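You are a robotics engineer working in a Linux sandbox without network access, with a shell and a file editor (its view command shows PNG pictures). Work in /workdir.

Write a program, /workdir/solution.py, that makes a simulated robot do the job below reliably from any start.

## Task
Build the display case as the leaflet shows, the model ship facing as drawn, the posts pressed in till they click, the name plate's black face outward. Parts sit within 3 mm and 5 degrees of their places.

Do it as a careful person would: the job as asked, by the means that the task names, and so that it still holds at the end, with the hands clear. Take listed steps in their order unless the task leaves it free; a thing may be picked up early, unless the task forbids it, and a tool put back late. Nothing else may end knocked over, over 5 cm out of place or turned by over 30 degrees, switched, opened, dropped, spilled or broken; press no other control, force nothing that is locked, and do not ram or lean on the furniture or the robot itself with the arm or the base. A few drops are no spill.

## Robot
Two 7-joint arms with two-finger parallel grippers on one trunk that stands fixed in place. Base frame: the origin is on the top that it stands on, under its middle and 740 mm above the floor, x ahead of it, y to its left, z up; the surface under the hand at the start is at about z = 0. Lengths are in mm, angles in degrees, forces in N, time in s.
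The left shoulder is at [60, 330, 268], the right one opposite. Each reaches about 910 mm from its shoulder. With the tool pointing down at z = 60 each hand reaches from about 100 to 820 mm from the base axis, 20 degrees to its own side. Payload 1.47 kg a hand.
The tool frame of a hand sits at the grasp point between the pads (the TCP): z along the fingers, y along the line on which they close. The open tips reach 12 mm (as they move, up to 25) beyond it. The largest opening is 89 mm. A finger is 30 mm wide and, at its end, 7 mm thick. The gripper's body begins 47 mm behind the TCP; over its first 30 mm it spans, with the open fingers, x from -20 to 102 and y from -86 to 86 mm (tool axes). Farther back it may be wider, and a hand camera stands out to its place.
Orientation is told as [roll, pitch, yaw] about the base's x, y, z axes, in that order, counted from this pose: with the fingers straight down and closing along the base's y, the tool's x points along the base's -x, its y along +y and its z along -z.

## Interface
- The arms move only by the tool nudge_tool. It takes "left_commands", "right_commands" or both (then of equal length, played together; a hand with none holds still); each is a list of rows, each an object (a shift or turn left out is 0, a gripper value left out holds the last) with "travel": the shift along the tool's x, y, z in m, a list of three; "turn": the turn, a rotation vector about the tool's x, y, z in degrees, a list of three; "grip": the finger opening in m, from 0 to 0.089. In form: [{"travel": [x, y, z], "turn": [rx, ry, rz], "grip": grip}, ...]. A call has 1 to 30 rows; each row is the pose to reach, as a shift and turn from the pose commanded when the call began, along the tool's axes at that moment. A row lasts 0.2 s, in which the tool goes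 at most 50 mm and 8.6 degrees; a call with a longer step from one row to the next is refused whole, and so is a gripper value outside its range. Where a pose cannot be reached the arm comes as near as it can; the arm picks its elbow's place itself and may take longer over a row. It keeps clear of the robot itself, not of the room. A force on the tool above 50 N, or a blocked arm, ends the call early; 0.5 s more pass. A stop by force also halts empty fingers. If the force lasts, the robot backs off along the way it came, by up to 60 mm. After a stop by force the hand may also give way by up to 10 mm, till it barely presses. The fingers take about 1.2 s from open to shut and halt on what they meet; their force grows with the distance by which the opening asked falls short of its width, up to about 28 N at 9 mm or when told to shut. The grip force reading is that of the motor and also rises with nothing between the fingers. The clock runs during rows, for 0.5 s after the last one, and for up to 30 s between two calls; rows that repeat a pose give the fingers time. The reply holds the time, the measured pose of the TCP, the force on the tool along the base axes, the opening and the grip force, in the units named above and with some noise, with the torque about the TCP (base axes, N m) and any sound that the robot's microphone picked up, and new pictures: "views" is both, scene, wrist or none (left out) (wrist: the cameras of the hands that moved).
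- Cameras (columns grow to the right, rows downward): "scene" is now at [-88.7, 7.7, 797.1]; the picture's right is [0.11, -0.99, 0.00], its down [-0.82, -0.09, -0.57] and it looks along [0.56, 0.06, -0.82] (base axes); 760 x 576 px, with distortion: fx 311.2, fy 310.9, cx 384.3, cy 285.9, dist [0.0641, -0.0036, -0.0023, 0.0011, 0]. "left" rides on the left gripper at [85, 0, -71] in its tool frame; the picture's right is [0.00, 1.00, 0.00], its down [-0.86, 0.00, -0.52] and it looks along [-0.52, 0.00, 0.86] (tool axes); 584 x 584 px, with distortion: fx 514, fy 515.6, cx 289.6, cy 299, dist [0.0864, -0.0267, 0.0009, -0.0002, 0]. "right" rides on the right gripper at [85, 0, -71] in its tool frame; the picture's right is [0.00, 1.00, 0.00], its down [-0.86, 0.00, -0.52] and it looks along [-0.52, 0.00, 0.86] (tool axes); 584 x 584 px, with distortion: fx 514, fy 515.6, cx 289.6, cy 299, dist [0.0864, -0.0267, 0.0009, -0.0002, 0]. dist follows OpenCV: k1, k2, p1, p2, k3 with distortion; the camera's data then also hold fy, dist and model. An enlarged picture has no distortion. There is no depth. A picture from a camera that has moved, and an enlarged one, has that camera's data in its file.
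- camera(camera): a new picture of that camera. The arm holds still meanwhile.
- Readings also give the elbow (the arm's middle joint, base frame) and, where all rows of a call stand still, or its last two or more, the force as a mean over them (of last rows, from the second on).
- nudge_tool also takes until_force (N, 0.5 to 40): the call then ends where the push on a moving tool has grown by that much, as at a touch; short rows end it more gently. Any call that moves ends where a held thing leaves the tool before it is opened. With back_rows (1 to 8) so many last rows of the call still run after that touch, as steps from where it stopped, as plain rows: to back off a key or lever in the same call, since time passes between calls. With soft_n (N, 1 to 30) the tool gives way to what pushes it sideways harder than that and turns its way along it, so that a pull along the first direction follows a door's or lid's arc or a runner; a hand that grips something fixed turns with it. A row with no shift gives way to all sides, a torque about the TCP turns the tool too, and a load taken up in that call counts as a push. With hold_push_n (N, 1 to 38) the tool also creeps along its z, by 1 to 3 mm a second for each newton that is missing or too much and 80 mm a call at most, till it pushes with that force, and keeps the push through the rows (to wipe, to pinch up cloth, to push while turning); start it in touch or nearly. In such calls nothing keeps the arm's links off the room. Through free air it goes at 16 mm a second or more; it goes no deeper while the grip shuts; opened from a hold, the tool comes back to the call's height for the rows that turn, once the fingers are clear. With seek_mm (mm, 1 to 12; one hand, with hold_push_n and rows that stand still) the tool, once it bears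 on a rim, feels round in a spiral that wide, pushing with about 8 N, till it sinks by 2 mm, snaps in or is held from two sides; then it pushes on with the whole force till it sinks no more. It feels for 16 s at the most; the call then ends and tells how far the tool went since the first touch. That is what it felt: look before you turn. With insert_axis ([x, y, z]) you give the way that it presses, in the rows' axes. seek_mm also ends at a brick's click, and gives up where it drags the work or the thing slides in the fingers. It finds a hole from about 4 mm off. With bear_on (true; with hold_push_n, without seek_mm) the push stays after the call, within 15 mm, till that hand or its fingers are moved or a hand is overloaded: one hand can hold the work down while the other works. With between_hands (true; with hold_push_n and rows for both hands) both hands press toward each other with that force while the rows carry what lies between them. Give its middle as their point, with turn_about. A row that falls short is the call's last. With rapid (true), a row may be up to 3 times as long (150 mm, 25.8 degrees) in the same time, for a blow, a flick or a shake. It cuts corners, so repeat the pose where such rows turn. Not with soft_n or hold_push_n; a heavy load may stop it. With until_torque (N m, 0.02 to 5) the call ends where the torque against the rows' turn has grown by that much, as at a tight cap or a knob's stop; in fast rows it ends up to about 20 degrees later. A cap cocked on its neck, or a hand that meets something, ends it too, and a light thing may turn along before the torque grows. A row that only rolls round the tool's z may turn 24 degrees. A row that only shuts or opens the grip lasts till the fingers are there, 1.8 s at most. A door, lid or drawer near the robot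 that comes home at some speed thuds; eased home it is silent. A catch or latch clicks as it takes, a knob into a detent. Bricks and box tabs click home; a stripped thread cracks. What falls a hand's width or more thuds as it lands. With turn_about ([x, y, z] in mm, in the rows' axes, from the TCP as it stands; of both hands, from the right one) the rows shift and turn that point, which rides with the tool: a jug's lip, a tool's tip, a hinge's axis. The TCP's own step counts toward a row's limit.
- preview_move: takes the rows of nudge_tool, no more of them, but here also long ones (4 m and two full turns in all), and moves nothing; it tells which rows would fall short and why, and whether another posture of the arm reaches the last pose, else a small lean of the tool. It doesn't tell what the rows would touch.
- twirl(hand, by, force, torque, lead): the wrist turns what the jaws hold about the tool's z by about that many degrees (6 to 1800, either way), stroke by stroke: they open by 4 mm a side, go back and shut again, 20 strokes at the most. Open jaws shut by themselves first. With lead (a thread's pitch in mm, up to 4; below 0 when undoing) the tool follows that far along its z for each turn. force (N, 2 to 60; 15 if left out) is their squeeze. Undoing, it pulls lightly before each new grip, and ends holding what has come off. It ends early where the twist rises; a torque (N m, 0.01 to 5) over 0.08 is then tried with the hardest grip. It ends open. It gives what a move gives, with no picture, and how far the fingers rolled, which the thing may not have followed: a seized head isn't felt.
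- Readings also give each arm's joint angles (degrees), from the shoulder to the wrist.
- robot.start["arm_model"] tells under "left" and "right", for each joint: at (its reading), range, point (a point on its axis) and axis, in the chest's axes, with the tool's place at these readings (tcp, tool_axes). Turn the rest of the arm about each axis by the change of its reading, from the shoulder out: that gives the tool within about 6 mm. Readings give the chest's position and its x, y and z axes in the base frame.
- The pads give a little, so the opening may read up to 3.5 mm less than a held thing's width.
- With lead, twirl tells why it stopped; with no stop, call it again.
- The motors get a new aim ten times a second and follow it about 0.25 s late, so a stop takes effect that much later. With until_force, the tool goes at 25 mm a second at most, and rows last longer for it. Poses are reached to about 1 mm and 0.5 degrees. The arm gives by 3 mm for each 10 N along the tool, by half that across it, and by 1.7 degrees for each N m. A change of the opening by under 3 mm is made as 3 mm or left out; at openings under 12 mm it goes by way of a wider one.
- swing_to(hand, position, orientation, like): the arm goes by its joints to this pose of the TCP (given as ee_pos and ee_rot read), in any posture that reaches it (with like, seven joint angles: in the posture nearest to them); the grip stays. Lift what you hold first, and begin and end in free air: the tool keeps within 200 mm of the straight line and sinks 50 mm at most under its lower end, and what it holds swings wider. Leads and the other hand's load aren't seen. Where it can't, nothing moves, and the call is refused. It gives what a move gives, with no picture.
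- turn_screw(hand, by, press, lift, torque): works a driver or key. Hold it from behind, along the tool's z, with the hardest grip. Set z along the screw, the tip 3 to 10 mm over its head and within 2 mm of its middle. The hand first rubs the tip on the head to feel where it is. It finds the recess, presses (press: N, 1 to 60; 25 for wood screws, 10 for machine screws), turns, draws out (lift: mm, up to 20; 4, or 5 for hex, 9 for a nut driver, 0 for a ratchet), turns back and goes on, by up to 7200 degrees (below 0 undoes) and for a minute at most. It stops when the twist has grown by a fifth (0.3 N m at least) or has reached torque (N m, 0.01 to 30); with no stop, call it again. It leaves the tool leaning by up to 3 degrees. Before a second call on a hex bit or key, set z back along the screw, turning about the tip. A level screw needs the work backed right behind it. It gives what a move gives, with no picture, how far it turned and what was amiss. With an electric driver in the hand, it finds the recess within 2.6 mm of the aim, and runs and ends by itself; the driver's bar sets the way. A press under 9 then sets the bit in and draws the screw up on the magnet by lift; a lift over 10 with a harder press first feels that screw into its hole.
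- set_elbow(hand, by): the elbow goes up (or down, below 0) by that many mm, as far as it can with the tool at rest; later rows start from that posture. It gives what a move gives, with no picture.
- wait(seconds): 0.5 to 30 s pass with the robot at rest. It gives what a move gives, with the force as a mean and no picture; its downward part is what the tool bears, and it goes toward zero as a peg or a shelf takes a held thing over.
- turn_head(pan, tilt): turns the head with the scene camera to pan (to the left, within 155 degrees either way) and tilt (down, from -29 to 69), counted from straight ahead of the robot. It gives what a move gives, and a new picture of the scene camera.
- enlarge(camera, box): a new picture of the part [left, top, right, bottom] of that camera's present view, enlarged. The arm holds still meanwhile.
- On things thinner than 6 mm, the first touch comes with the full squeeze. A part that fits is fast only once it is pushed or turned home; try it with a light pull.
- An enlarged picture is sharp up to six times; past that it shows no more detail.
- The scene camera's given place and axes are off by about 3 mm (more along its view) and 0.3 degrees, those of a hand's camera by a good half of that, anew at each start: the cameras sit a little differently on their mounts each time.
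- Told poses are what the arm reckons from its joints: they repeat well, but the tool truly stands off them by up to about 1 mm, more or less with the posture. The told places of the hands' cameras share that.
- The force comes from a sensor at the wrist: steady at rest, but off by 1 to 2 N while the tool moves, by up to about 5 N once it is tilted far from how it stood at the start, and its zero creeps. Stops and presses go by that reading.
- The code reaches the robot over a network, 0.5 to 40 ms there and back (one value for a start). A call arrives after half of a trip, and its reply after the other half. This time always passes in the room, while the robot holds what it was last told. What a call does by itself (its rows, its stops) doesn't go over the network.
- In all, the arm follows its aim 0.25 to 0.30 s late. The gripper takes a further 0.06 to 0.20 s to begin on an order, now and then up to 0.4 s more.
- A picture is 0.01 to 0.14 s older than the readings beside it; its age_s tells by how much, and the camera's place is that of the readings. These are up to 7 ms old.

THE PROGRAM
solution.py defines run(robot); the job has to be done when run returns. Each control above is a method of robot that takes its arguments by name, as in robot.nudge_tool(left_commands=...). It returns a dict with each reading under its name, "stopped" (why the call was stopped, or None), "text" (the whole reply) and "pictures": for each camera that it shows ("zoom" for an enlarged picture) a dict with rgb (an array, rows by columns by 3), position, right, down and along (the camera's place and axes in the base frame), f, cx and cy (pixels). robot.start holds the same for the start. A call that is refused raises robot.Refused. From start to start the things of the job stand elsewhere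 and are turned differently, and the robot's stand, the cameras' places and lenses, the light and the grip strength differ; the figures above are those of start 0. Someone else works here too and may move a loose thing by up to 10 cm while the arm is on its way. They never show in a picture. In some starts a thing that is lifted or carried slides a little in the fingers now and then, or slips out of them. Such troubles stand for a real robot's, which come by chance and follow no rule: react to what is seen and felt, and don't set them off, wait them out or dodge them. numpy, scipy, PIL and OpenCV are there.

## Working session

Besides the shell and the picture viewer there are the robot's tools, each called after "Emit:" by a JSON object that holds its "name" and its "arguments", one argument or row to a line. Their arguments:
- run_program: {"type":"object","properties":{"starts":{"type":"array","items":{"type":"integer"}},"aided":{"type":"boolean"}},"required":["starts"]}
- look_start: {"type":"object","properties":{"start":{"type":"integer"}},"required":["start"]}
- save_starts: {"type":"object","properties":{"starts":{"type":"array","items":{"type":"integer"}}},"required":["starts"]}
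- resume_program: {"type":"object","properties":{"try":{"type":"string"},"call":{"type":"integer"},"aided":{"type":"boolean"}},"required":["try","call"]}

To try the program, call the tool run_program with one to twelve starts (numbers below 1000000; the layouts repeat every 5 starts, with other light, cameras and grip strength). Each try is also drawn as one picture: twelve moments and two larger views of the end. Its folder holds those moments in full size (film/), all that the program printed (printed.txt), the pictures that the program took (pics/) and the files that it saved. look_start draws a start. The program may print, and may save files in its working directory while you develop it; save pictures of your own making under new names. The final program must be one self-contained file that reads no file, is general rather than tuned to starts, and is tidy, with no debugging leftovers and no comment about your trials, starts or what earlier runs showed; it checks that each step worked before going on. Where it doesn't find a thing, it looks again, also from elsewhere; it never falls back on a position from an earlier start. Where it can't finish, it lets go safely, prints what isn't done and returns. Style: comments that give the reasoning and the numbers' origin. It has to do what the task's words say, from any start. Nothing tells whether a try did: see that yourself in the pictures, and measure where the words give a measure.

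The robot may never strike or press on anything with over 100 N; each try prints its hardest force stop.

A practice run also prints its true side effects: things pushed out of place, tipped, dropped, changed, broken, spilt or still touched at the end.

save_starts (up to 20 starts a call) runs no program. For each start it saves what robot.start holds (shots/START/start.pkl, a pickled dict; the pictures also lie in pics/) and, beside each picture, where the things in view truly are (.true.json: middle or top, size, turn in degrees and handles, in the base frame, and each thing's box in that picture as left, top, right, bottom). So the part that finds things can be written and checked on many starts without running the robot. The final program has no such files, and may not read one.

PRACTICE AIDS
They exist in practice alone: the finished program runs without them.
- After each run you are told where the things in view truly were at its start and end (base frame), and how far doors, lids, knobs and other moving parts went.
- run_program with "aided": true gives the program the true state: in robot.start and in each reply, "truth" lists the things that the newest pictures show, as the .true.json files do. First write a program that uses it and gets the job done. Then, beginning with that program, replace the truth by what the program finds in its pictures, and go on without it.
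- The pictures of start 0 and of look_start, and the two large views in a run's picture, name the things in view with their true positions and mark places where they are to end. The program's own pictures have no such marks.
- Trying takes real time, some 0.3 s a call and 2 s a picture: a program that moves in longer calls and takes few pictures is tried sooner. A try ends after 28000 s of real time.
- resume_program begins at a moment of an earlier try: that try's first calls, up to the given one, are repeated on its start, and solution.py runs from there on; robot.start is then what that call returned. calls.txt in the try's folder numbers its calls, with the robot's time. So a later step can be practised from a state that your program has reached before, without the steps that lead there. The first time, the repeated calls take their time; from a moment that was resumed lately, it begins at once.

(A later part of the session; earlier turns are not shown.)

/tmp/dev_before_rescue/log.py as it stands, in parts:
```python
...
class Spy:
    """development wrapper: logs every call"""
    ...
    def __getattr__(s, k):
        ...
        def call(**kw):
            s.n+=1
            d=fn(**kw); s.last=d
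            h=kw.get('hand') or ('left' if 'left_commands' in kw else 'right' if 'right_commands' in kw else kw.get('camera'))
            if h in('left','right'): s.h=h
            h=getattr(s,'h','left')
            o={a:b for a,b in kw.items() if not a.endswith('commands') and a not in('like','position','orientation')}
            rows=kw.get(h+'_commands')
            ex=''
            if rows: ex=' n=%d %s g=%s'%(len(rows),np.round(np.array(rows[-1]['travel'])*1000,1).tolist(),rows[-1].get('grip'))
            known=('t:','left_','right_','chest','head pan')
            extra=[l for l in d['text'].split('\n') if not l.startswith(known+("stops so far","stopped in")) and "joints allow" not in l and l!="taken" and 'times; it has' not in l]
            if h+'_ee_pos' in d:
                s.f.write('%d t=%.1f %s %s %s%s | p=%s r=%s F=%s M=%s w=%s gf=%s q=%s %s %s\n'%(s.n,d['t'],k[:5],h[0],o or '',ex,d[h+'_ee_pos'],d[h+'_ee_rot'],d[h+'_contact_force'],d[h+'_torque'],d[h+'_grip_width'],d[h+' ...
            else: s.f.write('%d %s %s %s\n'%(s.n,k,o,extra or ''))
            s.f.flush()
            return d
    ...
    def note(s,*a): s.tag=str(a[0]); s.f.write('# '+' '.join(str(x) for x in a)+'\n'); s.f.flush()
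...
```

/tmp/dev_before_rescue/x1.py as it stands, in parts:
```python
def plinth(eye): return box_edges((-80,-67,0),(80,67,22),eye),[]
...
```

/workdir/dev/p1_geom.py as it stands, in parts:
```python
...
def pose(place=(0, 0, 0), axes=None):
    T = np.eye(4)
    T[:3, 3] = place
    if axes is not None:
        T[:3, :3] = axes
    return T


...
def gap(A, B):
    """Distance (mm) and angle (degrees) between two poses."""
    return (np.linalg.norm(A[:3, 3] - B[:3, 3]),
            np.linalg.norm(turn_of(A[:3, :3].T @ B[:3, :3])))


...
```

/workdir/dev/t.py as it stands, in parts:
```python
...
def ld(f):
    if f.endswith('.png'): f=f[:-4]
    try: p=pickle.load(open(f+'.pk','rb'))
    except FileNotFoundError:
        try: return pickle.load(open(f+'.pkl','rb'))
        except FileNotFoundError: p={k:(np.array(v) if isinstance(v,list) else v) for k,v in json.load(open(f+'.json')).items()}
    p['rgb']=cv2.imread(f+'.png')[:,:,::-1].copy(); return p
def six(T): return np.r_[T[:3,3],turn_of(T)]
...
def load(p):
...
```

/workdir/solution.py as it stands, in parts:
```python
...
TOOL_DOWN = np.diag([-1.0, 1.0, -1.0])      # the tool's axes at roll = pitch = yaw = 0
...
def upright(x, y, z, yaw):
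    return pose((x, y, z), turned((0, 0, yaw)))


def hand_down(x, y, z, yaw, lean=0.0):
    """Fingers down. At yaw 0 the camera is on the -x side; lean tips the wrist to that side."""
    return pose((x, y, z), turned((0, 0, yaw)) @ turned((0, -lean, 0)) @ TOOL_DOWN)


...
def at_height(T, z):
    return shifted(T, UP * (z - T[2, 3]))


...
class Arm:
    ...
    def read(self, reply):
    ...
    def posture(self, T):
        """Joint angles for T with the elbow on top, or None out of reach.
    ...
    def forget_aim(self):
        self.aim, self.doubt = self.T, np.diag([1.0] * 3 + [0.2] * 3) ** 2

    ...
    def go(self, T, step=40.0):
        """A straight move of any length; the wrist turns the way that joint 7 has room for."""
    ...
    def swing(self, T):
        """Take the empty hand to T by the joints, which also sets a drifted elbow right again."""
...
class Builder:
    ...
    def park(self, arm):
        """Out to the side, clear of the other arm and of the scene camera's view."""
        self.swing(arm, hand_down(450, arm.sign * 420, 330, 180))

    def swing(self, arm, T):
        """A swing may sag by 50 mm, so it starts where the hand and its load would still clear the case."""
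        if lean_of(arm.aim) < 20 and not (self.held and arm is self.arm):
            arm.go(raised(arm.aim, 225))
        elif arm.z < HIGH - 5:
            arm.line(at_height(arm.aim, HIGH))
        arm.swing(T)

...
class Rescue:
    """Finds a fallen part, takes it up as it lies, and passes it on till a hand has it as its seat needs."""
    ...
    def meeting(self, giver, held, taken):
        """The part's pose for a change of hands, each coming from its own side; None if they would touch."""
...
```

```bash
cd /workdir; cat dev/rs; cat dev/lg; cat dev/sm; cat dev/t.py; ls runs | tail -30; cat /tmp/r4.py
```

```text
#!/bin/bash
for r in "$@"; do echo == $r; /workdir/dev/lg /workdir/runs/$r '^# (find|take|pass|drag|hopel)|MISHAP|FOUND|PLAN|hunt|refit|#  TO|passed' 190; done
#!/bin/bash
# compact log: dev/lg RUN 'regex'
sed -E 's/ t=[0-9.]+//; s/ q=\[[^]]*\]//; s/stopped in row [0-9]+ \([a-z]+ hand\): the force on the tool changed by as much as was asked; the commanded pose now lies on the row.s line, as far along as the tool got/TOUCH/; s/, /,/g; s/ g=None//; s/nudge //; s/np.float64//g' $1/log.txt | grep -E "${2:-.}" | cut -c1-${3:-260}
#!/usr/bin/env python3
"""summary of runs: mishaps, low supports, slides"""
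import sys,re,glob
for d in sorted(sum((glob.glob('/workdir/runs/'+a+'*') for a in sys.argv[1:]),[])):
    out=[];tag='';n=0;low={}
    try: L=open(d+'/log.txt').read().split('\n')
    except FileNotFoundError: print(d,'no log'); continue
    for l in L:
        if not l.startswith('#'):
            if l: n=l.split()[0]
            continue
        if not l.startswith('#  '): tag=l[2:]; continue
        w=l.split()
        if w[1]=='MISHAP': out.append(f'  @{n} {tag}: {l[10:150]}')
        if w[1] in('settle','fit','follow') and tag!='cal':
            s=float(w[-1]); k=w[1]+' '+w[2]; low[k]=min(low.get(k,9),s)
            v=[float(x) for x in re.findall(r'\[([^]]*)\]',l)[0].split(',')]
            if w[1]=='follow' and max(map(abs,v))>1.5: out.append(f'  @{n} slide {l[10:]}')
            if w[1]=='fit' and w[2]=='inspect' and max(map(abs,v))>1.2: out.append(f'  @{n} {tag} {l[7:]}')
        if w[1]=='short' and (float(w[2])>3 or float(w[2])<-2): out.append(f'  @{n} {tag} short {w[2]}')
    print(d.split('/')[-1],n,'calls; low:',' '.join(f'{k}={v:.2f}' for k,v in low.items() if v<.55)); print('\n'.join(out[:14]))
import sys,glob,pickle,json,time
sys.path.insert(0,"/workdir/dev")
for f in ('p1_geom','p2_arm','p3_see','p4_parts','p5_job','p6_rescue'):
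    try: exec(open(f'/workdir/dev/{f}.py').read())
    except FileNotFoundError: pass
np.set_printoptions(precision=2,suppress=True,linewidth=160)
def ld(f):
    if f.endswith('.png'): f=f[:-4]
    try: p=pickle.load(open(f+'.pk','rb'))
    except FileNotFoundError:
        try: return pickle.load(open(f+'.pkl','rb'))
        except FileNotFoundError: p={k:(np.array(v) if isinstance(v,list) else v) for k,v in json.load(open(f+'.json')).items()}
    p['rgb']=cv2.imread(f+'.png')[:,:,::-1].copy(); return p
def six(T): return np.r_[T[:3,3],turn_of(T)]
def draw(view,T,shape,k=2,im=None,crop=None,col=(0,255,255)):
    if im is None: im=cv2.resize(np.clip(view.rgb[:,:,::-1],0,255).astype(np.uint8),None,fx=k,fy=k,interpolation=cv2.INTER_CUBIC)
    pts,al=edge_points(view,T,shape)
    if len(pts)==0: return im
    uv,n,s=edge_match(view,T,pts,al,1.5); p=view.pixels(apply(T,pts)); ok=(np.abs(((uv-p)*n).sum(1))<0.9)&(s>FAINT)
    for q,o in zip((p+0.5)*k-0.5,ok): cv2.circle(im,tuple(int(x) for x in np.round(q*16)),14,col if o else (0,0,255),-1,cv2.LINE_AA,4)
    if crop is not None:
        lo=np.maximum(p.min(0)-crop,0)*k; hi=(p.max(0)+crop)*k; im=im[int(lo[1]):int(hi[1]),int(lo[0]):int(hi[0])]
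    return im
def resid(views,T,shape,reach=2.5):
    """mean miss in mm for each model edge"""
    for view in views:
        eye=apply(inv(T),view.eye); edges,sol=shape(eye)
        for a,b in edges:
            pts,al=edge_points(view,T,lambda e:([(a,b)],sol))
            if len(pts)<2: continue
            uv,n,s=edge_match(view,T,pts,al,reach); p=view.pixels(apply(T,pts)); m=((uv-p)*n).sum(1)
            g=np.array([((view.pixels(apply(T,pts+e*.1))-p)*n).sum(1).mean()/.1 for e in np.eye(3)])
            k=np.argmax(np.abs(g[:2])); print(a,b,'n',len(pts),'d%s %.2f'%('xy'[k],np.median(m)/g[k]),'dz %.1f'%(np.median(m)/g[2]),'s %.3f sd %.2f'%(np.median(s),m.std()))
def tile(ims,out,cols,size):
    o=[]
    for i in ims:
        k=min(size[0]/i.shape[1],size[1]/i.shape[0]); j=cv2.resize(i,None,fx=k,fy=k,interpolation=cv2.INTER_AREA if k<1 else cv2.INTER_CUBIC)
        c=np.zeros((size[1],size[0],3),np.uint8); j=j[:size[1],:size[0]]; c[:j.shape[0],:j.shape[1]]=j; o.append(c)
    while len(o)%cols: o.append(o[0]*0)
    cv2.imwrite(out,np.vstack([np.hstack(o[i:i+cols]) for i in range(0,len(o),cols)]))
def pv(v): return dict(position=v.T[:3,3],right=v.T[:3,0],down=v.T[:3,1],along=v.T[:3,2],f=v.f[0],fy=v.f[1],cx=v.centre[0],cy=v.centre[1],dist=v.dist,rgb=np.clip(v.rgb,0,255).astype(np.uint8))
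def ray(v,uv):
    x=(np.array(uv,float)-v.centre)/v.f
    if v.dist is not None: x=cv2.undistortPoints(np.array([[uv]],float),np.array([[v.f[0],0,v.centre[0]],[0,v.f[1],v.centre[1]],[0,0,1]]),np.array(v.dist))[0,0]
    return v.T[:3,:3]@np.r_[x,1]
def tri(pairs):
    A=np.zeros((3,3)); b=np.zeros(3)
    for v,uv in pairs:
        d=ray(v,uv); d/=np.linalg.norm(d); M=np.eye(3)-np.outer(d,d); A+=M; b+=M@v.eye
    return np.linalg.solve(A,b)
def onz(v,uv,z):
    d=ray(v,uv); return v.eye+d*(z-v.eye[2])/d[2]
def shots(run,pat):
    """saved wrist pictures of a run whose tag matches"""
    out=[]
    for f in sorted(glob.glob(f'/workdir/runs/{run}/v*.pk')):
        p=pickle.load(open(f,'rb'))
        if re.search(pat,p['tag']): out.append(f[:-3])
    return out
def truths(p,name): return [upright(t['centre'][0],t['centre'][1],t['foot_top_z'][0],t['yaw']) for t in p['truth'] or [] if t['name']==name]
def bgr(p): return p['rgb'][:,:,::-1].copy()
def wv(f):
    p=ld(f); v=View(p)
    v.T=v.T@p['fix'] if 'fix' in p else p['cam']
    v.blockers=fingers(p['T'],p['w']); return p,v
def near(p,name,to=None):
    ts=truths(p,name); to=p['T'][:3,3] if to is None else to
    return min(ts,key=lambda T:np.linalg.norm(T[:2,3]-to[:2])) if ts else None
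def survey(items,shape,reach=2.0,minn=3):
    """per model edge: least-squares shift across it, over many (view,T)"""
    acc={}
    for view,T in items:
        edges,sol=shape(apply(inv(T),view.eye))
        for a,b in edges:
            pts,al=edge_points(view,T,lambda e:([(a,b)],sol))
            if len(pts)<2: continue
            uv,n,s=edge_match(view,T,pts,al,reach); p=view.pixels(apply(T,pts)); m=((uv-p)*n).sum(1)
            g=np.array([((view.pixels(apply(T,pts+e*.1))-p)*n).sum(1).mean()/.1 for e in np.eye(3)])
            acc.setdefault(tuple(np.round(np.r_[a,b],1)),[]).append((g,np.median(m),np.median(s)))
    for k,l in sorted(acc.items()):
        if len(l)<minn: continue
        G=np.array([x[0] for x in l]); m=np.array([x[1] for x in l]); w=np.ones(len(m))
        for i in range(5):
            d=np.linalg.solve(G.T@(G*w[:,None])+np.eye(3)*.3,G.T@(w*m)); r=m-G@d; w=1/(1+(r/.5)**2)
        print(' '.join('%g'%x for x in k[:3]),'|',' '.join('%g'%x for x in k[3:]),' n',len(l),'d',d.round(1),'r %.1f s %.3f'%(np.median(np.abs(r)),np.median([x[2] for x in l])))
RUNS=['011_start%d'%i for i in range(5,11)]+['010_start%d'%i for i in (1,2,3,4)]
def start_truth(n):
    out=[]
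    for k in (n%5,n%5+5,n%5+10,n%5+15):
        for c in ('scene','left','right'):
            j=json.load(open(f'/workdir/shots/{k}/pics/000_{c}.true.json')); out+=j if isinstance(j,list) else j.get('things',j.get('truth'))
    return {'truth':out}
def load(p):
    th=[B.plinth,B.post_tray,B.pane_tray,*B.parts]
    W=[p['world'][t.name+str(i)] for i,t in enumerate(th)]
    for t,T in zip(th[:3],W): t.local=T
    for t,T in zip(th[3:],W[3:]):
        t.holder,t.local=None,T
        if T is None: continue
        for h in th[:3]:
            L=inv(h.T)@T
            if (np.abs(L[:2,3])<h.top[:2]).all() and T[2,3]<(110 if t.name=='lid' else 23) and not (h is not B.plinth and t.name in('ship','lid')): t.holder,t.local=h,L

def drops(pat='.',runs='017'):
    """groups of pictures of dropped parts: (run, tag, index, files)"""
    out=[]
    for d in sorted(glob.glob(f'/workdir/runs/{runs}_*')):
        cur=None
        for l in open(d+'/log.txt'):
            if l.startswith('# ') and not l.startswith('#  '):
                cur=None; m=re.match(r'# lost (.*) (\d+) (\w+) h=(\d+)',l)
                if m and re.search(pat,l): cur=[d.split('/')[-1],m.group(1),int(m.group(2)),m.group(3),int(m.group(4)),[]]; out.append(cur)
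            elif cur and ' camera ' in l: cur[-1].append('%s/v%03d'%(d,int(l.split()[0])))
    return [o for o in out if o[-1]]
TN={'ship':'model ship','post':'corner post','lid':'case lid'}
def lost_truth(o):
    best=None
    for f in o[-1]:
        p=pickle.load(open(f+'.pk','rb')); at=[W for n,W in p['world'].items() if n==o[1]+str(o[2]+3)][0][:3,3]
        for t in p['truth']:
            if t['name']==TN.get(o[1],o[1]):
                k=np.linalg.norm(np.array(t['centre'][:2])-at[:2])-(60 if t['tilt']>5 and o[3]=='drop' else 0)
                if best is None or k<best[0]: best=(k,t,at)
    return best and best[1:]
016_start24
016_start25
016_start26
016_start27
016_start28
016_start29
016_start30
016_start31
016_start32
016_start33
016_start34
016_start35
017_start0
017_start1
017_start2
017_start3
017_start4
017_start5
017_start6
017_start7
018_start0
019_start0
020_start0
020_start3
021_start0
021_start3
022_start1
022_start2
022_start4
022_start5
exec(open('/workdir/dev/t.py').read())
class Rb: start=pickle.load(open('/workdir/shots/0/start.pkl','rb'))
r1=lambda v: np.round(v,1).tolist()
hs=lambda s,h: 'w%g %s at %s z %s x %s area %d'%(h.width,'final' if h.final else '',r1(h.T[:3,3]),np.round(h.T[:3,2],2).tolist(),np.round(h.T[:3,0],2).tolist(),s.contact(h))
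def case(i,place,tilt,yaw=0,run='021_start0'):
    """part i lying in the pane tray's frame"""
    global B
    B=Builder(Rb); p=ld(shots(run,'pick star')[0]); load(p); part=B.parts[i]
    for q in B.parts[5:i]: q.holder,q.local=B.plinth,q.seats[0]
    part.holder=None; part.local=B.pane_tray.T@pose(place,turned((0,0,yaw))@turned((tilt,0,0)))@pose(-part.middle)
    B.arm=B.arms[1]; t0=time.time(); R=Rescue(B,part); t1=time.time(); P=R.plan()
    print(part.name,place,tilt,'%.0f+%.0fs'%(t1-t0,time.time()-t1),end=' ')
    if not P:
        try: print('none',R.way_out(),'%.0fs'%(time.time()-t1))
        except Mishap as m: print(m)
        return R
    arm,h,path,both=P; print(arm.side,'lean %.0f..%.0f'%(lean_of(path[0]),lean_of(path[-1])),r1(path[0][:3,3]),r1(path[-1][:3,3]),r1(path[0][:3,2]),hs(R,h),*['\n     -> '+hs(R,x) for x in R.route(arm,h)],flush=True)
    return R
if __name__=='__main__':
  case(10,(-30,-66,6.5),-90); case(10,(0,-66,6.5),-90); case(10,(0,-102,12),-62); case(10,(0,-87,16.5),90); case(10,(0,-160,1.5),90)
  case(8,(0,0,22.5),90); case(8,(0,87,22.5),-90); case(8,(0,115,15),-108); case(5,(0,125,13),-104); case(8,(10,20,22.5),90,20)
```

```bash
cd /workdir; dev/rs 022_start2 | cut -c1-170 | head -60; cat runs/022_start2/printed.txt | head -30
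```

```text
== 022_start2
#  MISHAP dropped on purpose from 53
# find star backdrop
#  hunt 0.72 mid [349.5,-102.5,53.0] z [0.0,-0.01,1.0]; 0.72 mid [349.5,-102.5,53.0] z [0.0,-0.01,1.0];
#  refit 3 1.0 [-0.0,0.4,-0.1,0.2,-0.4,-0.2] 0.72
#  FOUND star backdrop home mid [349.8,-102.1,53.1] z [0.0,0.0,1.0] TRUE [350.0,-103.0,53.0] tilt 0
#  MISHAP dropped on purpose from 104
# find narrow pane
#  hunt 0.45 mid [401.9,-105.2,50.2] z [-0.17,-0.02,0.98]; 0.37 mid [514.4,-38.2,5.4] z [1.0,0.01,-0.0];
#  refit 3 1.0 [-1.1,-5.2,-1.4,-8.5,0.7,-0.1] 0.08
#  refit 6 2.5 [-0.5,0.3,-0.0,0.1,-0.2,0.3] 0.46
#  hunt 0.32 mid [515.4,-162.7,5.8] z [1.0,0.01,0.01]; 0.31 mid [521.7,-156.2,4.8] z [0.02,-1.0,0.03];
#  hunt 0.43 mid [456.8,75.4,10.6] z [0.93,-0.27,0.25]; 0.42 mid [464.9,79.8,11.2] z [0.28,0.96,0.01];
#  refit 6 2.5 [-0.8,1.0,-0.1,0.9,0.4,-0.9] 0.38
#  hunt 0.45 mid [432.6,82.8,22.7] z [-0.96,0.27,-0.01]; 0.34 mid [411.9,85.5,9.0] z [0.96,-0.29,0.03];
#  refit 6 2.5 [0.8,-3.4,0.5,-1.3,-0.2,1.5] 0.39
#  hunt 0.29 mid [354.7,-164.1,5.7] z [1.0,0.01,-0.0]; 0.25 mid [236.1,-181.1,43.6] z [-0.51,-0.01,0.86];
#  hunt 0.24 mid [354.6,-164.3,4.9] z [-1.0,-0.01,0.03]; 0.24 mid [354.6,-164.3,4.9] z [1.0,0.01,-0.03];
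#  hunt 0.29 mid [521.6,-156.3,5.3] z [0.02,-1.0,-0.03]; 0.28 mid [514.6,-162.4,6.9] z [1.0,0.02,0.03];
#  FOUND narrow pane  mid [402.1,-104.6,50.3] z [-0.17,-0.02,0.98] TRUE [403.0,-105.0,50.0] tilt 10
#  PLAN left lean 5 w77  at [0.0,12.0,31.9] z [0.0,-0.26,-0.97] x [0.0,0.97,-0.26] area 57  True
# take_up narrow pane
# pass_on narrow pane
#  TO w3  at [-15.0,0.0,4.9] z [-0.0,0.0,1.0] x [1.0,0.0,0.0] area 650
#  refit 3 1.5 [-0.2,-2.6,-1.7,-0.0,-0.6,-0.3] 0.44
#  refit 3 6 [-0.7,0.5,-6.9,3.1,-0.2,-0.1] 0.53
#  passed mid [499.2,-6.9,379.0] z [-0.19,0.98,0.01] TRUE [500.0,-7.0,379.0] tilt 89
# pass_on narrow pane
#  TO w3 final at [0.0,0.0,78.0] z [0.0,0.0,-1.0] x [-1.0,0.0,0.0] area 650
#  MISHAP the right hand fell short of [509. -40. 392.]
# pass_on narrow pane
#  TO w3 final at [0.0,0.0,78.0] z [0.0,0.0,-1.0] x [-1.0,0.0,0.0] area 650
#  MISHAP the right hand fell short of [509. -45. 384.]
# pass_on narrow pane
#  TO w3 final at [0.0,0.0,78.0] z [0.0,0.0,-1.0] x [-1.0,0.0,0.0] area 650
#  MISHAP the right hand fell short of [510. -47. 385.]
# pass_on narrow pane
#  TO w3 final at [0.0,0.0,78.0] z [0.0,0.0,-1.0] x [-1.0,0.0,0.0] area 650
#  MISHAP the right hand fell short of [511. -49. 386.]
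# pass_on narrow pane
#  TO w3 final at [0.0,0.0,78.0] z [0.0,0.0,-1.0] x [-1.0,0.0,0.0] area 650
#  MISHAP the right hand fell short of [512. -51. 387.]
# pass_on narrow pane
#  TO w3 final at [0.0,0.0,78.0] z [0.0,0.0,-1.0] x [-1.0,0.0,0.0] area 650
#  MISHAP the right hand fell short of [513. -53. 389.]
# pass_on narrow pane
#  TO w3 final at [0.0,0.0,78.0] z [0.0,0.0,-1.0] x [-1.0,0.0,0.0] area 650
#  MISHAP the right hand fell short of [514. -55. 390.]
# pass_on narrow pane
#  TO w3 final at [0.0,0.0,78.0] z [0.0,0.0,-1.0] x [-1.0,0.0,0.0] area 650
#  MISHAP the right hand fell short of [515. -58. 392.]
# pass_on narrow pane
#  TO w3 final at [0.0,0.0,78.0] z [0.0,0.0,-1.0] x [-1.0,0.0,0.0] area 650
#  MISHAP the right hand fell short of [516. -60. 394.]
star backdrop: dropped on purpose from 53
narrow pane: dropped on purpose from 104
narrow pane: the right hand fell short of [509. -40. 392.]
narrow pane: the right hand fell short of [509. -45. 384.]
narrow pane: the right hand fell short of [510. -47. 385.]
narrow pane: the right hand fell short of [511. -49. 386.]
narrow pane: the right hand fell short of [512. -51. 387.]
narrow pane: the right hand fell short of [513. -53. 389.]
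narrow pane: the right hand fell short of [514. -55. 390.]
narrow pane: the right hand fell short of [515. -58. 392.]
narrow pane: the right hand fell short of [516. -60. 394.]
Stopped: the right hand fell short of [516. -60. 394.]
Not done: narrow pane, narrow pane, wide pane, lid, name plate
```

```bash
cd /workdir; n=$(grep -n 'MISHAP the right hand fell short of \[509. -40' runs/022_start2/log.txt | head -1 | cut -d: -f1); sed -n "$((n-32)),$((n+8))p" runs/022_start2/log.txt | sed -E 's/ t=[0-9.]+//; s/, /,/g; s/ g=None//; s/nudge //; s/ M=\[[^]]*\]//' | cut -c1-420
```

```text
404 l  n=1 [0.0,0.0,0.0] g=0.0 | p=[416.6,-105.2,36.6] r=[-0.3,-5.0,-175.8] F=[0.1,-2.3,4.4] w=76.9 gf=27.7 q=[49,34,0,102,5,47,50]  
405 l  n=7 [-2.6,-0.2,-29.9] | p=[416.2,-103.4,63.6] r=[-0.3,-5.0,-175.7] F=[-0.5,-0.4,-0.4] w=76.9 gf=26.9 q=[49,31,0,102,5,50,50]  
406 l  n=13 [-20.4,-1.7,-235.5] | p=[416.0,-103.9,299.6] r=[-0.7,-5.1,-175.7] F=[-0.7,-0.4,-0.2] w=76.9 gf=27.0 q=[48,20,0,78,3,85,53]  
# pass_on narrow pane
#  TO w3  at [-15.0,0.0,4.9] z [-0.0,0.0,1.0] x [1.0,0.0,0.0] area 650
407 swing l {'hand': 'left'} | p=[514.2,-13.9,378.6] r=[90.8,-4.7,172.7] F=[-1.2,0.7,-0.7] w=76.9 gf=27.0 q=[33,11,-23,113,96,90,-29]  
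408 r  n=1 [0.0,0.0,0.0] g=0.089 | p=[449.5,-419.9,329.4] r=[-0.1,0.0,-179.8] F=[-0.4,0.3,-0.6] w=88.8 gf=0.0 q=[17,-17,-25,116,-7,79,-6]  
409 r  n=1 [0.0,0.0,0.0] | p=[449.5,-419.9,329.5] r=[-0.1,0.0,-179.8] F=[-0.3,0.3,-0.4] w=88.8 gf=0.0 q=[17,-17,-25,116,-7,79,-6]  
410 swing r {'hand': 'right'} | p=[514.8,-118.6,363.5] r=[-98.1,84.9,179.3] F=[-0.1,0.5,1.5] w=88.8 gf=0.1 q=[22,12,-30,115,86,106,-122]  
411 wait r {'seconds': 0.8} | p=[514.6,-118.7,363.5] r=[-98.2,84.8,179.2] F=[0.2,0.2,1.5] w=88.8 gf=0.2 q=[22,12,-30,115,86,106,-122]  
412 camera {'camera': 'right'} 
413 swing r {'hand': 'right'} | p=[514.7,-118.9,363.9] r=[-90.5,-5.0,-172.6] F=[0.0,0.4,1.5] w=88.8 gf=0.0 q=[24,12,-33,115,86,106,-32]  
414 wait r {'seconds': 0.8} | p=[514.6,-119.4,363.9] r=[-90.5,-4.9,-172.6] F=[0.0,0.2,1.5] w=88.8 gf=0.1 q=[24,12,-33,115,86,106,-32]  
415 camera {'camera': 'right'} 
416 swing r {'hand': 'right'} | p=[514.5,-119.4,363.4] r=[90.6,4.8,7.6] F=[0.1,-0.2,1.8] w=88.8 gf=0.0 q=[23,12,-32,115,86,106,147]  
417 wait r {'seconds': 0.8} | p=[514.4,-119.3,363.6] r=[90.6,4.7,7.5] F=[0.3,-0.1,1.7] w=88.8 gf=0.1 q=[23,12,-32,115,86,106,147]  
418 camera {'camera': 'right'} 
#  refit 3 1.5 [-0.2,-2.6,-1.7,-0.0,-0.6,-0.3] 0.44
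#  refit 3 6 [-0.7,0.5,-6.9,3.1,-0.2,-0.1] 0.53
419 r  n=1 [0.0,0.0,0.0] g=0.017 | p=[514.4,-119.3,363.5] r=[90.6,4.7,7.6] F=[0.2,-0.2,1.7] w=17.2 gf=0.0 q=[23,12,-32,115,86,106,147]  
420 swing r {'hand': 'right'} | p=[521.1,-124.8,363.4] r=[-96.3,85.4,-175.2] F=[0.0,0.4,1.8] w=17.2 gf=0.0 q=[22,17,-32,109,86,111,-122]  
421 r {'until_force': 6} n=16 [-0.4,0.0,79.9] | p=[505.6,-46.5,363.3] r=[-96.9,85.4,-176.3] F=[0.1,0.5,0.8] w=17.2 gf=0.0 q=[31,13,-30,114,90,101,-121]  
422 r  n=1 [0.0,0.0,0.0] g=0.0 | p=[505.4,-46.5,363.5] r=[-97.1,85.4,-176.4] F=[0.0,0.4,1.3] w=2.8 gf=25.1 q=[31,13,-30,114,90,101,-121]  
423 l  n=1 [0.0,0.0,0.0] g=0.089 | p=[513.8,-14.4,378.4] r=[90.8,-4.7,172.6] F=[-1.1,0.6,-0.5] w=88.8 gf=0.1 q=[33,11,-23,113,96,90,-29]  
424 l  n=7 [0.0,0.0,-60.0] | p=[521.5,45.4,378.2] r=[90.8,-4.7,172.6] F=[-1.0,0.5,0.0] w=88.8 gf=0.0 q=[27,11,-25,113,92,97,-29]  
425 swing l {'hand': 'left'} | p=[450.3,420.3,330.3] r=[0.1,0.1,-180.0] F=[-0.7,-0.7,0.0] w=88.8 gf=0.1 q=[16,-17,-25,115,-7,79,-6]  
#  passed mid [499.2,-6.9,379.0] z [-0.19,0.98,0.01] TRUE [500.0,-7.0,379.0] tilt 89
# pass_on narrow pane
#  TO w3 final at [0.0,0.0,78.0] z [0.0,0.0,-1.0] x [-1.0,0.0,0.0] area 650
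427 r  n=16 [14.6,0.9,2.9] | p=[507.6,-44.6,376.0] r=[158.4,15.8,29.8] F=[-1.0,0.2,0.8] w=2.8 gf=24.3 q=[51,41,-32,125,175,148,-175]  ['right hand out of reach,approached as far as the arm can: row 14 (row 14: joint 5,7 at its end (1 is at the shoulder); short by 1.0 mm and 6.0 degrees)']
428 r  n=17 [1.4,3.1,16.7] | p=[508.9,-45.7,377.8] r=[156.2,15.0,28.7] F=[-0.8,-0.1,1.0] w=2.8 gf=24.9 q=[51,42,-34,124,174,149,-176]  ['right hand out of reach,approached as far as the arm can: row 2 (row 2: joint 5,7 at its end (1 is at the shoulder); short by 2.0 mm and 5.0 degrees)']
429 r  n=16 [1.4,1.5,15.5] | p=[509.5,-47.6,379.2] r=[153.7,13.9,27.5] F=[-0.9,0.1,0.9] w=2.8 gf=25.2 q=[53,43,-37,123,175,149,-175]  ['right hand out of reach,approached as far as the arm can: row 2 (row 2: joint 5,7 at its end (1 is at the shoulder); short by 2.0 mm and 6.0 degrees)']
#  MISHAP the right hand fell short of [509. -40. 392.]
# recover narrow pane
# pass_on narrow pane
#  TO w3 final at [0.0,0.0,78.0] z [0.0,0.0,-1.0] x [-1.0,0.0,0.0] area 650
431 r  n=21 [0.2,-0.1,5.1] | p=[510.0,-48.9,380.1] r=[153.3,14.7,27.0] F=[-1.1,0.5,1.3] w=2.8 gf=24.8 q=[54,43,-38,124,174,149,-175]  ['right hand out of reach,approached as far as the arm can: row 2 (row 2: joint 5,7 at its end (1 is at the shoulder); short by 2.0 mm and 7.0 degrees)']
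432 r  n=21 [-0.1,-1.7,4.9] | p=[510.7,-50.9,380.9] r=[152.8,14.8,26.3] F=[-0.8,0.5,1.0] w=2.8 gf=24.8 q=[54,43,-39,124,174,148,-176]  ['right hand out of reach,approached as far as the arm can: row 2 (row 2: joint 5,7 at its end (1 is at the shoulder); short by 2.0 mm and 7.0 degrees)']
#  MISHAP the right hand fell short of [509. -45. 384.]
# recover narrow pane
# pass_on narrow pane
```

```bash
cd /workdir; n=$(grep -n 'MISHAP the left hand fell short' runs/022_start4/log.txt | sed -n 2p | cut -d: -f1); sed -n "$((n-12)),$((n+8))p" runs/022_start4/log.txt | sed -E 's/ t=[0-9.]+//; s/, /,/g; s/ g=None//; s/nudge //; s/ M=\[[^]]*\]//' | cut -c1-420; echo; n=$(grep -n 'MISHAP the left hand fell short' runs/022_start4/log.txt | sed -n 1p | cut -d: -f1); sed -n "$((n-10)),$((n+4))p" runs/022_start4/log.txt | sed -E 's/ t=[0-9.]+//; s/, /,/g; s/ g=None//; s/nudge //; s/ M=\[[^]]*\]//' | cut -c1-420; grep -i -m5 'refus' runs/022_start*/calls.txt | cut -c1-400
```

```text
#  refit 3 1.5 [2.2,-0.2,-2.4,-0.2,-4.2,0.1] 0.62
#  refit 3 6 [2.2,-0.2,-2.5,-0.2,-4.2,0.1] 0.63
454 l  n=1 [0.0,0.0,0.0] g=0.017 | p=[481.0,29.3,487.4] r=[10.5,-14.9,-92.8] F=[-0.6,-1.1,0.3] w=16.6 gf=0.0 q=[43,0,-10,79,7,84,121]  
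455 l  n=6 [0.0,0.0,0.0] | p=[481.0,29.8,487.3] r=[0.0,0.0,-92.5] F=[-0.4,-1.2,-0.2] w=16.6 gf=0.0 q=[41,24,-10,39,4,116,120]  
456 swing l {'hand': 'left'} | p=[482.3,37.5,482.2] r=[10.3,-18.7,-93.3] F=[-0.5,-1.2,0.6] w=16.6 gf=0.0 q=[40,-3,-10,84,11,80,118]  
457 l {'until_force': 6} n=16 [-0.2,-0.2,80.0] | p=[494.5,11.0,407.7] r=[10.3,-18.7,-93.3] F=[-0.7,-0.9,0.3] w=16.6 gf=0.1 q=[40,-2,-8,96,11,67,117]  
458 l  n=1 [0.0,0.0,0.0] g=0.0 | p=[494.8,11.1,407.7] r=[10.4,-18.7,-93.3] F=[-0.2,-1.2,0.2] w=3.0 gf=17.6 q=[40,-2,-8,96,11,67,117]  
459 r  n=1 [0.0,0.0,0.0] g=0.0173 | p=[500.0,-46.9,378.9] r=[-10.3,-14.7,92.6] F=[0.7,0.0,-0.1] w=16.6 gf=0.1 q=[22,-4,6,101,9,66,115]  
460 r  n=7 [0.0,0.0,-60.0] | p=[490.2,-62.6,436.0] r=[-10.3,-14.7,92.6] F=[0.9,0.1,-0.1] w=16.6 gf=0.1 q=[21,-5,6,93,9,75,115]  
#  passed mid [500.2,0.5,376.9] z [-0.16,0.33,0.93] TRUE [500.0,1.0,376.0] tilt 22
462 l  n=14 [19.8,-52.1,99.3] | p=[464.8,-1.0,314.4] r=[3.0,-1.4,-165.3] F=[-0.7,-0.3,0.3] w=3.0 gf=17.7 q=[41,7,-3,94,3,76,51]  ['left hand out of reach,approached as far as the arm can: row 12 (row 12: the arm would meet the other arm; short by 7.0 mm and 6.0 degrees)']
463 l  n=5 [-4.5,-0.4,14.5] | p=[464.8,-0.8,314.5] r=[3.0,-1.3,-165.3] F=[-0.9,-0.3,0.4] w=3.0 gf=18.6 q=[41,7,-3,94,3,76,51]  ['left hand out of reach,approached as far as the arm can: row 2 (row 2: the arm would meet the other arm; short by 6.0 mm and 4.0 degrees)']
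#  MISHAP the left hand fell short of [460.  -3. 300.]
# recover narrow pane
# carry narrow pane
464 l  n=1 [0.0,0.0,0.0] | p=[464.8,-0.8,314.5] r=[3.0,-1.3,-165.3] F=[-0.8,-0.3,0.4] w=3.0 gf=18.1 q=[41,7,-3,94,3,76,51]  ['left hand out of reach,approached as far as the arm can: row 1 (row 1: the arm would meet the other arm; short by 0.0 mm and 3.0 degrees)']
465 l  n=6 [-40.5,-11.6,88.0] | p=[465.0,-0.7,313.1] r=[3.1,-1.3,-165.7] F=[-0.8,-0.8,0.2] w=3.0 gf=17.5 q=[41,7,-3,94,3,76,51]  ['left hand out of reach,approached as far as the arm can: row 1 (row 1: the arm would meet the other arm; short by 8.0 mm and 1.0 degrees)']
466 l  n=6 [-40.8,-11.4,86.6] | p=[465.1,-0.8,313.2] r=[3.1,-1.3,-165.7] F=[-0.6,-1.0,0.1] w=3.0 gf=18.4 q=[41,7,-3,94,3,76,51]  ['left hand out of reach,approached as far as the arm can: row 1 (row 1: the arm would meet the other arm; short by 9.0 mm and 1.0 degrees)']
#  MISHAP the left hand fell short of [422.  -5. 227.]
# recover narrow pane
# carry narrow pane

96 l  n=7 [-0.3,-0.0,-120.8] | p=[309.8,193.1,241.7] r=[0.0,-0.1,175.9] F=[0.1,-0.2,-0.2] w=14.1 gf=21.1 q=[25,-38,2,147,1,70,23]  
97 l  n=14 [102.9,224.7,0.1] | p=[396.3,-38.6,241.2] r=[-0.2,0.0,93.3] F=[-0.5,-0.3,-0.4] w=14.1 gf=21.0 q=[41,5,6,108,0,66,-38]  
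98 l  n=1 [-0.1,-0.3,0.1] | p=[396.4,-38.1,241.4] r=[-0.2,0.0,93.4] F=[-0.4,-0.3,-0.2] w=14.1 gf=21.2 q=[41,5,6,108,0,66,-38]  
99 wait l {'seconds': 0.8} | p=[396.5,-38.1,241.4] r=[-0.2,0.0,93.4] F=[-0.4,-0.1,-0.1] w=14.1 gf=21.1 q=[41,5,6,108,0,66,-38]  
100 camera {'camera': 'left'} 
#  follow post [0.2,-0.0,-0.4] [0.1,0.1,-0.0] 0.78 best 0.78
#  settle plinth [0.1,-0.1,0.0,-0.0] 0.94
101 l  n=5 [29.3,48.7,0.0] | p=[350.0,-70.4,241.2] r=[-0.2,0.0,93.4] F=[0.0,-0.4,-0.1] w=14.1 gf=20.7 q=[44,4,10,109,-1,66,-31]  
102 l  n=6 [-0.0,0.1,98.5] | p=[352.1,-72.7,150.6] r=[-0.7,0.5,93.5] F=[-0.5,-0.4,14.7] w=3.3 gf=7.0 q=[44,9,10,118,-2,51,-30]  
103 l  n=1 [-2.6,2.3,8.0] | p=[351.3,-73.3,150.4] r=[0.1,0.1,93.0] F=[-0.3,-0.4,21.8] w=0.0 gf=15.1 q=[44,10,10,117,-2,52,-31]  
#  MISHAP the left hand fell short of [350. -70. 143.]
# recover post
104 l  n=1 [0.0,0.0,0.0] g=0.034 | p=[351.1,-73.4,150.2] r=[0.1,0.1,92.9] F=[-0.3,-0.5,0.4] w=34.0 gf=0.0 q=[44,10,10,117,-2,51,-31]  
105 l  n=7 [0.0,0.0,-60.0] | p=[348.1,-69.5,194.7] r=[0.8,-1.0,92.9] F=[-0.5,-0.7,0.2] w=34.0 gf=0.1 q=[43,7,11,113,-1,60,-31]  
106 l  n=5 [3.6,-2.9,-15.8] | p=[352.0,-73.0,210.5] r=[0.3,-0.3,92.9] F=[-0.2,-0.5,0.4] w=34.0 gf=0.0 q=[43,6,11,112,-1,61,-32]  
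```

```bash
cd /workdir; for s in 4 5; do dev/rs 022_start$s | cut -c1-170 | grep -v 'fell short' | grep -B8 -A1 -i 'hopel' | head -24; done; for d in runs/016_* runs/02[12]_*; do awk -v d=$d '!/^#/{ if($1!=p+1) printf "%s:%d ", d, $1-1; p=$1 }' $d/log.txt; done
```

```text
#  passed mid [500.2,-0.5,380.2] z [0.06,-0.71,0.7] TRUE [500.0,0.0,379.0] tilt 46
#  MISHAP dropped on purpose from 80
# find star backdrop
#  hunt 0.75 mid [390.9,-221.2,48.7] z [0.25,-0.02,0.97]; 0.74 mid [390.9,-221.2,48.7] z [0.25,-0.02,0.97];
#  refit 3 1.0 [-0.7,-1.3,-0.6,0.2,0.8,-12.3] 0.20
#  refit 6 2.5 [-0.2,0.1,0.2,0.0,-0.0,0.1] 0.72
#  FOUND star backdrop  mid [390.9,-221.4,48.9] z [0.25,-0.02,0.97] TRUE [391.0,-222.0,49.0] tilt 15
# drag star backdrop
# hopeless the star backdrop lies where the fingers cannot get hold of it
#  MISHAP the star backdrop lies where the fingers cannot get hold of it
#  MISHAP the ship is not where it was
#  MISHAP dropped on purpose from 46
# find star backdrop
#  hunt 0.80 mid [292.6,-223.0,6.9] z [0.99,0.06,0.13]; 0.80 mid [292.6,-223.0,6.8] z [0.99,0.06,0.13];
#  refit 3 1.0 [10.1,2.4,1.7,2.2,-10.7,-11.7] 0.24
#  refit 5 2.5 [0.2,-0.2,0.0,-0.1,0.1,-0.5] 0.85
#  FOUND star backdrop  mid [292.6,-222.7,6.7] z [0.99,0.07,0.13] TRUE [293.0,-223.0,7.0] tilt 97
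# drag star backdrop
# hopeless the star backdrop lies where the fingers cannot get hold of it
#  MISHAP the star backdrop lies where the fingers cannot get hold of it
runs/022_start1:422 runs/022_start1:425 runs/022_start1:535 runs/022_start2:426 runs/022_start2:430 runs/022_start2:433 runs/022_start2:436 runs/022_start2:439 runs/022_start2:442 runs/022_start2:445 runs/022_start2:448 runs/022_start2:451 runs/022_start2:454 runs/022_start2:459 runs/022_start4:441 runs/022_start4:461 runs/022_start5:589 
```

```bash
cd /workdir; python3 - <<'E'
import re
s=open('dev/log.py').read()
s=s.replace("            d=fn(**kw); s.last=d\n","""            try: d=fn(**kw)
            except s.Refused as e:
                s.f.write('%d REFUSED %s %s %s\\n'%(s.n,k,{a:np.round(b).tolist() for a,b in kw.items() if a in('like','position','orientation')},e)); s.f.flush(); raise
            s.last=d
""")
open('dev/log.py','w').write(s)
E
cp solution.py /tmp/sol_keep.py
cat > dev/x5.py <<'E'

def run(robot):
    R=Spy(robot); job=Builder(R); rng=np.random.default_rng(1)
    for arm in job.arms:
        arm.go(at_height(arm.aim,340)); job.park(arm)
    job.plinth.local=upright(440,0,0,90); job.post_tray.local=upright(440,300,0,90); job.pane_tray.local=upright(440,-300,0,90)
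    for p in job.parts:
        if p.T is None: p.local=upright(440,300,0,0)
    part=job.parts[6]; part.holder=None; part.local=upright(400,0,0,0)
    res=Rescue(job,part); arm=job.arms[1]; n=0
    while n<30:
        a,b=(res.square+res.finals)[rng.integers(len(res.square)+2)],(res.square+res.finals)[rng.integers(len(res.square)+2)]
        T=res.meeting(arm,a,b)
        if T is None: continue
        n+=1; G=T@a.T; q=arm.posture(G)
        angles=Rotation.from_matrix(G[:3,:3]@TOOL_DOWN).as_euler("xyz",degrees=True)
        try: arm.read(R.swing_to(hand=arm.side,position=G[:3,3].tolist(),orientation=angles.tolist(),like=q.tolist())); R.note('like',np.round(q).tolist())
        except R.Refused:
            arm.forget_aim(); R.note('via park')
            try:
                arm.swing(hand_down(450,arm.sign*420,330,180))
                arm.read(R.swing_to(hand=arm.side,position=G[:3,3].tolist(),orientation=angles.tolist(),like=q.tolist()))
            except (R.Refused,Mishap): pass
        arm.forget_aim()
E
dev/mk; cat dev/x5.py >> solution.py
```

```text
(no output)
```

Emit:
{"name": "run_program", "arguments": {
  "starts": [2],
  "aided": true
}}

```text
start 2: the program ran to its end; ended at 100 s after 35 calls; force stops 0; side effects: none; picture: runs/023_start2/film.png
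truly, at the start (base frame, mm): plinth middle [447.0, 121.0, 11.0], turned 74.0 degrees; star backdrop middle [350.0, -102.0, 53.0], turned 91.0 degrees; wide pane middle [393.0, -102.0, 53.0], turned 91.0 degrees; narrow pane middle [436.0, -101.0, 53.0], turned 91.0 degrees; narrow pane middle [479.0, -101.0, 53.0], turned 91.0 degrees; name plate middle [522.0, -100.0, 20.0], turned 91.0 degrees; model ship middle [526.0, 363.0, 35.0], turned 89.0 degrees; case lid middle [418.0, 363.0, 20.0], turned 89.0 degrees; corner post middle [322.0, 340.0, 60.0], turned 89.0 degrees; corner post middle [323.0, 388.0, 60.0], turned 89.0 degrees; corner post middle [323.0, 435.0, 60.0], turned 89.0 degrees; post tray middle [434.0, 362.0, 10.0], turned 89.0 degrees; pane tray middle [435.0, -101.0, 11.0], turned 91.0 degrees; display case leaflet middle [165.0, -9.0, 133.0], turned 90.0 degrees
truly, at the end (base frame, mm): plinth middle [447.0, 121.0, 11.0], turned 74.0 degrees; star backdrop middle [350.0, -102.0, 53.0], turned 91.0 degrees; wide pane middle [393.0, -102.0, 53.0], turned 91.0 degrees; narrow pane middle [436.0, -101.0, 53.0], turned 91.0 degrees; narrow pane middle [479.0, -101.0, 53.0], turned 91.0 degrees; name plate middle [522.0, -100.0, 20.0], turned 91.0 degrees; model ship middle [526.0, 363.0, 35.0], turned 89.0 degrees; case lid middle [418.0, 363.0, 20.0], turned 89.0 degrees; corner post middle [322.0, 292.0, 60.0], turned 89.0 degrees; corner post middle [322.0, 340.0, 60.0], turned 89.0 degrees; corner post middle [323.0, 388.0, 60.0], turned 89.0 degrees; corner post middle [323.0, 435.0, 60.0], turned 89.0 degrees; post tray middle [434.0, 362.0, 10.0], turned 89.0 degrees; pane tray middle [435.0, -101.0, 11.0], turned 91.0 degrees
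```

```bash
cd /workdir; sed -E 's/ t=[0-9.]+//; s/, /,/g; s/\.0([],])/\1/g; s/ F=.*gf=[0-9.]+//; s/\{.hand.: .right.\} \|//' runs/023_start2/log.txt | tail -n +5 | cut -c1-330 | paste -sd' \n' | head -40
```

```text
5 swing r  p=[449.9,-420.3,329.8] r=[0,0,-179.9] q=[16,-17,-25,115,-7,79,-6]   6 swing r  p=[499.1,-49.1,387.6] r=[-14,-44,99.9] q=[32,-10,-12,115,44,57,86]  
# like [33,-11,-13,116,45,58,86] 7 swing r  p=[493.9,-13,413.8] r=[-14,-43.9,99.9] q=[33,-8,-9,110,42,57,92]  
# like [36,-9,-12,111,43,57,93] 8 swing r  p=[488.5,-23.7,406.1] r=[-44.7,55,-179.6] q=[36,-21,1,134,80,12,-58]  
# like [36,-22,2,134,81,12,-59] 9 swing r  p=[500.6,-60.5,376.5] r=[14.1,44.2,-80] q=[30,-10,-12,117,45,57,-96]  
# like [31,-11,-13,117,45,58,-96] 10 swing r  p=[501.3,-40.4,395.5] r=[90.6,-85,-0.7] q=[22,0,-16,123,93,84,61]  
# like [33,-0,-27,124,94,85,61] 11 swing r  p=[501.5,-40,394.6] r=[90.4,-85.1,-0.4] q=[22,0,-16,123,93,84,61]  
# like [33,-0,-27,124,94,85,61] 12 swing r  p=[477.6,-5.8,358.6] r=[45,-55.2,-0.1] q=[34,-17,6,134,105,10,98]  
# like [38,-18,4,134,104,9,99] 13 swing r  p=[503.8,-33.9,424.5] r=[-87.8,85,-177.9] q=[25,-1,-17,120,93,82,-114]  
# like [34,-2,-26,121,93,83,-115] 14 swing r  p=[500,-33.3,379.8] r=[-89.7,55,-179.8] q=[24,0,-17,124,94,83,-90]  
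# like [34,1,-27,125,95,84,-91] 15 swing r  p=[501.1,-55.5,372] r=[13.9,44.1,-80.2] q=[27,-9,-8,117,46,57,-96]  
# like [32,-10,-13,117,46,57,-96] 16 swing r  p=[499.8,-45.1,382.8] r=[13.8,44.1,-80.3] q=[27,-9,-7,115,46,57,-94]  
# like [33,-10,-13,116,45,57,-94] 17 swing r  p=[501,-40.2,394.9] r=[93.2,-85,-3.4] q=[24,0,-17,123,93,84,61]  
# like [33,-0,-27,124,94,85,61] 18 swing r  p=[491.6,-6.6,429.2] r=[14,43.9,-80.1] q=[30,-8,-5,108,42,58,-85]  
# like [37,-9,-12,109,42,58,-85] 19 swing r  p=[497.6,-33.7,350.3] r=[88.8,-84.8,1.3] q=[32,3,-25,126,95,85,55]  
# like [34,4,-27,126,96,86,55] 20 swing r  p=[500.2,-40,379.8] r=[-89.7,54.9,-179.7] q=[28,0,-22,124,93,85,-90]  
# like [33,1,-27,125,94,85,-91] 21 swing r  p=[491.5,-8.5,367.4] r=[-89.7,54.8,-179.7] q=[31,1,-20,125,97,81,-92]  
# like [37,1,-26,126,97,82,-93] 22 swing r  p=[486.2,-5.4,371.3] r=[-45.2,54.9,179.9] q=[36,-17,3,132,98,10,-75]  
# like [37,-17,3,133,98,10,-75] 23 swing r  p=[496.9,-38.7,397.1] r=[-14.1,-44.1,99.8] q=[30,-10,-9,114,44,57,88]  
# like [34,-10,-12,114,44,58,88] 24 swing r  p=[499.6,-45,382.9] r=[-14.2,-44.1,99.9] q=[30,-10,-10,115,45,56,85]  
# like [33,-10,-13,116,45,57,86] 25 swing r  p=[503.9,-33.3,424.6] r=[90.2,-85.1,-0.1] q=[27,-1,-20,120,93,83,65]  
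# like [34,-2,-26,121,93,83,65] 26 swing r  p=[500.5,-59.9,377] r=[14.1,44.2,-80.1] q=[30,-10,-11,117,45,57,-96]  
# like [31,-11,-13,117,45,58,-96] 27 swing r  p=[500.1,-6.4,386.3] r=[6.8,-44.6,85.2] q=[24,0,-4,102,46,69,98]  
# like [36,0,-16,103,47,70,98] 28 swing r  p=[500.2,-40.6,380] r=[-90.2,54.9,179.7] q=[15,0,-9,124,94,84,-90]  
# like [33,1,-27,125,94,85,-91] 29 swing r  p=[499,-49.9,387.4] r=[13.8,43.9,-80.3] q=[31,-10,-11,115,44,57,-93]  
# like [33,-11,-13,116,45,58,-94] 30 swing r  p=[499.4,-45.1,382.7] r=[13.9,44,-80.2] q=[31,-9,-11,115,45,56,-93]  
# like [33,-10,-13,116,45,57,-94] 31 swing r  p=[500.8,-60,376.8] r=[-14.2,-44.2,99.9] q=[28,-10,-10,117,46,57,83]  
# like [31,-11,-13,117,45,58,84] 32 swing r  p=[492,-28,420.4] r=[44.8,34.9,0.1] q=[29,15,-21,80,57,104,-152]  
# like [35,16,-28,81,59,106,-153] 33 swing r  p=[498.1,-27.2,363.9] r=[-7.1,44.9,-95] q=[38,-1,-20,107,47,69,-85]  
# like [35,-1,-16,107,47,69,-85] 34 swing r  p=[498,-35,392.7] r=[-14.3,-44,99.9] q=[31,-9,-10,114,44,56,88]  
# like [34,-10,-12,114,44,57,88] 35 swing r  p=[502.7,-28.9,408.4] r=[-44.8,-4.9,179.9] q=[31,0,-14,100,45,74,9]  
# like [34,-1,-17,100,46,74,9]
```

```bash
cd /workdir; cat > /tmp/r5.py <<'E'
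exec(open('/workdir/dev/t.py').read())
class Rb: start=pickle.load(open('/workdir/shots/2/start.pkl','rb'))
B=Builder(Rb); p=ld('/workdir/runs/022_start2/v418'); load(p); part=B.parts[6]
R=Rescue(B,part); arm=B.arms[1]
h=min(R.square,key=lambda h: sum(gap(h.T,pose((-15,0,4.9)))))
print(six(h.T))
for f in R.finals:
    T=R.meeting(arm,h,f); G=T@h.T; print(six(G),G[:3,:3].T,arm.posture(G),Rotation.from_matrix(G[:3,:3]@TOOL_DOWN).as_euler("xyz",degrees=True))
E
python3 /tmp/r5.py; for a in 022_start1:422 022_start4:441 022_start5:589; do n=${a#*:}; grep -E "^($((n-1))|$((n+1))|$((n+2))) " runs/${a%:*}/log.txt | sed -E 's/ t=[0-9.]+//; s/, /,/g; s/ F=.*gf=[0-9.]+//' | cut -c1-260; echo; done
```

```text
[-15.    0.    4.9   0.   -0.    0. ]
[508.6  -40.1  392.29 -49.01  94.15  94.15] [[-0.57  0.   -0.82]
 [-0.82  0.    0.57]
 [ 0.    1.   -0.  ]] [ 32.86   1.56 -26.78 122.26  93.98  85.32  91.23] [ 90. -55.  -0.]
[501.31 -40.1  394.94 -66.84  72.95  72.95] [[-0.09  0.   -1.  ]
 [-1.    0.    0.09]
 [ 0.    1.    0.  ]] [ 33.29  -0.12 -26.77 123.57  93.57  84.53  61.36] [ 90. -85.  -0.]
421 swing l {'hand': 'left'} | p=[449.9,420.0,330.0] r=[0.0,0.0,-180.0] q=[16,-17,-25,115,-7,79,-6]  
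423 nudge r  n=20 [13.8,-0.3,-5.3] g=None | p=[500.4,-36.7,401.9] r=[13.7,-48.5,130.7] q=[16,53,-11,19,59,136,83]  ['right hand out of reach,approached as far as the arm can: row 11 (row 11: the arm is stretched; short by 0.0 mm and 6.0 degrees)']
424 nudge r  n=11 [5.7,1.2,2.6] g=None | p=[500.5,-37.9,402.5] r=[13.6,-48.5,130.7] q=[16,53,-11,19,59,136,83]  ['right hand out of reach,approached as far as the arm can: row 2 (row 2: the arm is stretched; short by 1.0 mm and 7.0 degrees)']

440 nudge l  n=1 [0.0,0.0,0.0] g=None | p=[449.5,420.0,330.0] r=[-0.1,0.0,-179.8] q=[17,-17,-25,116,-7,79,-5]  
442 nudge l  n=15 [14.9,195.5,-78.7] g=None | p=[464.5,224.3,409.3] r=[-7.4,-5.1,89.5] q=[37,-15,-15,104,-11,85,-68]  
443 nudge l  n=15 [187.6,-29.6,-92.0] g=None | p=[481.8,30.0,487.4] r=[-15.1,-10.0,-0.1] q=[48,0,-16,79,7,84,-149]  

588 nudge r  n=11 [-0.0,173.0,-99.9] g=None | p=[384.1,-135.4,299.8] r=[60.0,-0.1,97.4] q=[35,30,-20,74,20,135,100]  ['hardest press of base,trunk or arm so far: 50 N']
590 nudge r  n=16 [-19.4,1.9,-72.0] g=None | p=[442.3,-107.1,338.0] r=[38.8,22.0,-166.3] q=[54,-4,-2,112,-42,86,54]  ['hardest press of base,trunk or arm so far: 50 N']
591 nudge r  n=16 [72.7,-2.4,-16.6] g=None | p=[500.8,-80.3,375.4] r=[13.8,43.7,-80.3] q=[101,-45,-66,120,-11,47,-58]  ['hardest press of base,trunk or arm so far: 50 N']
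```

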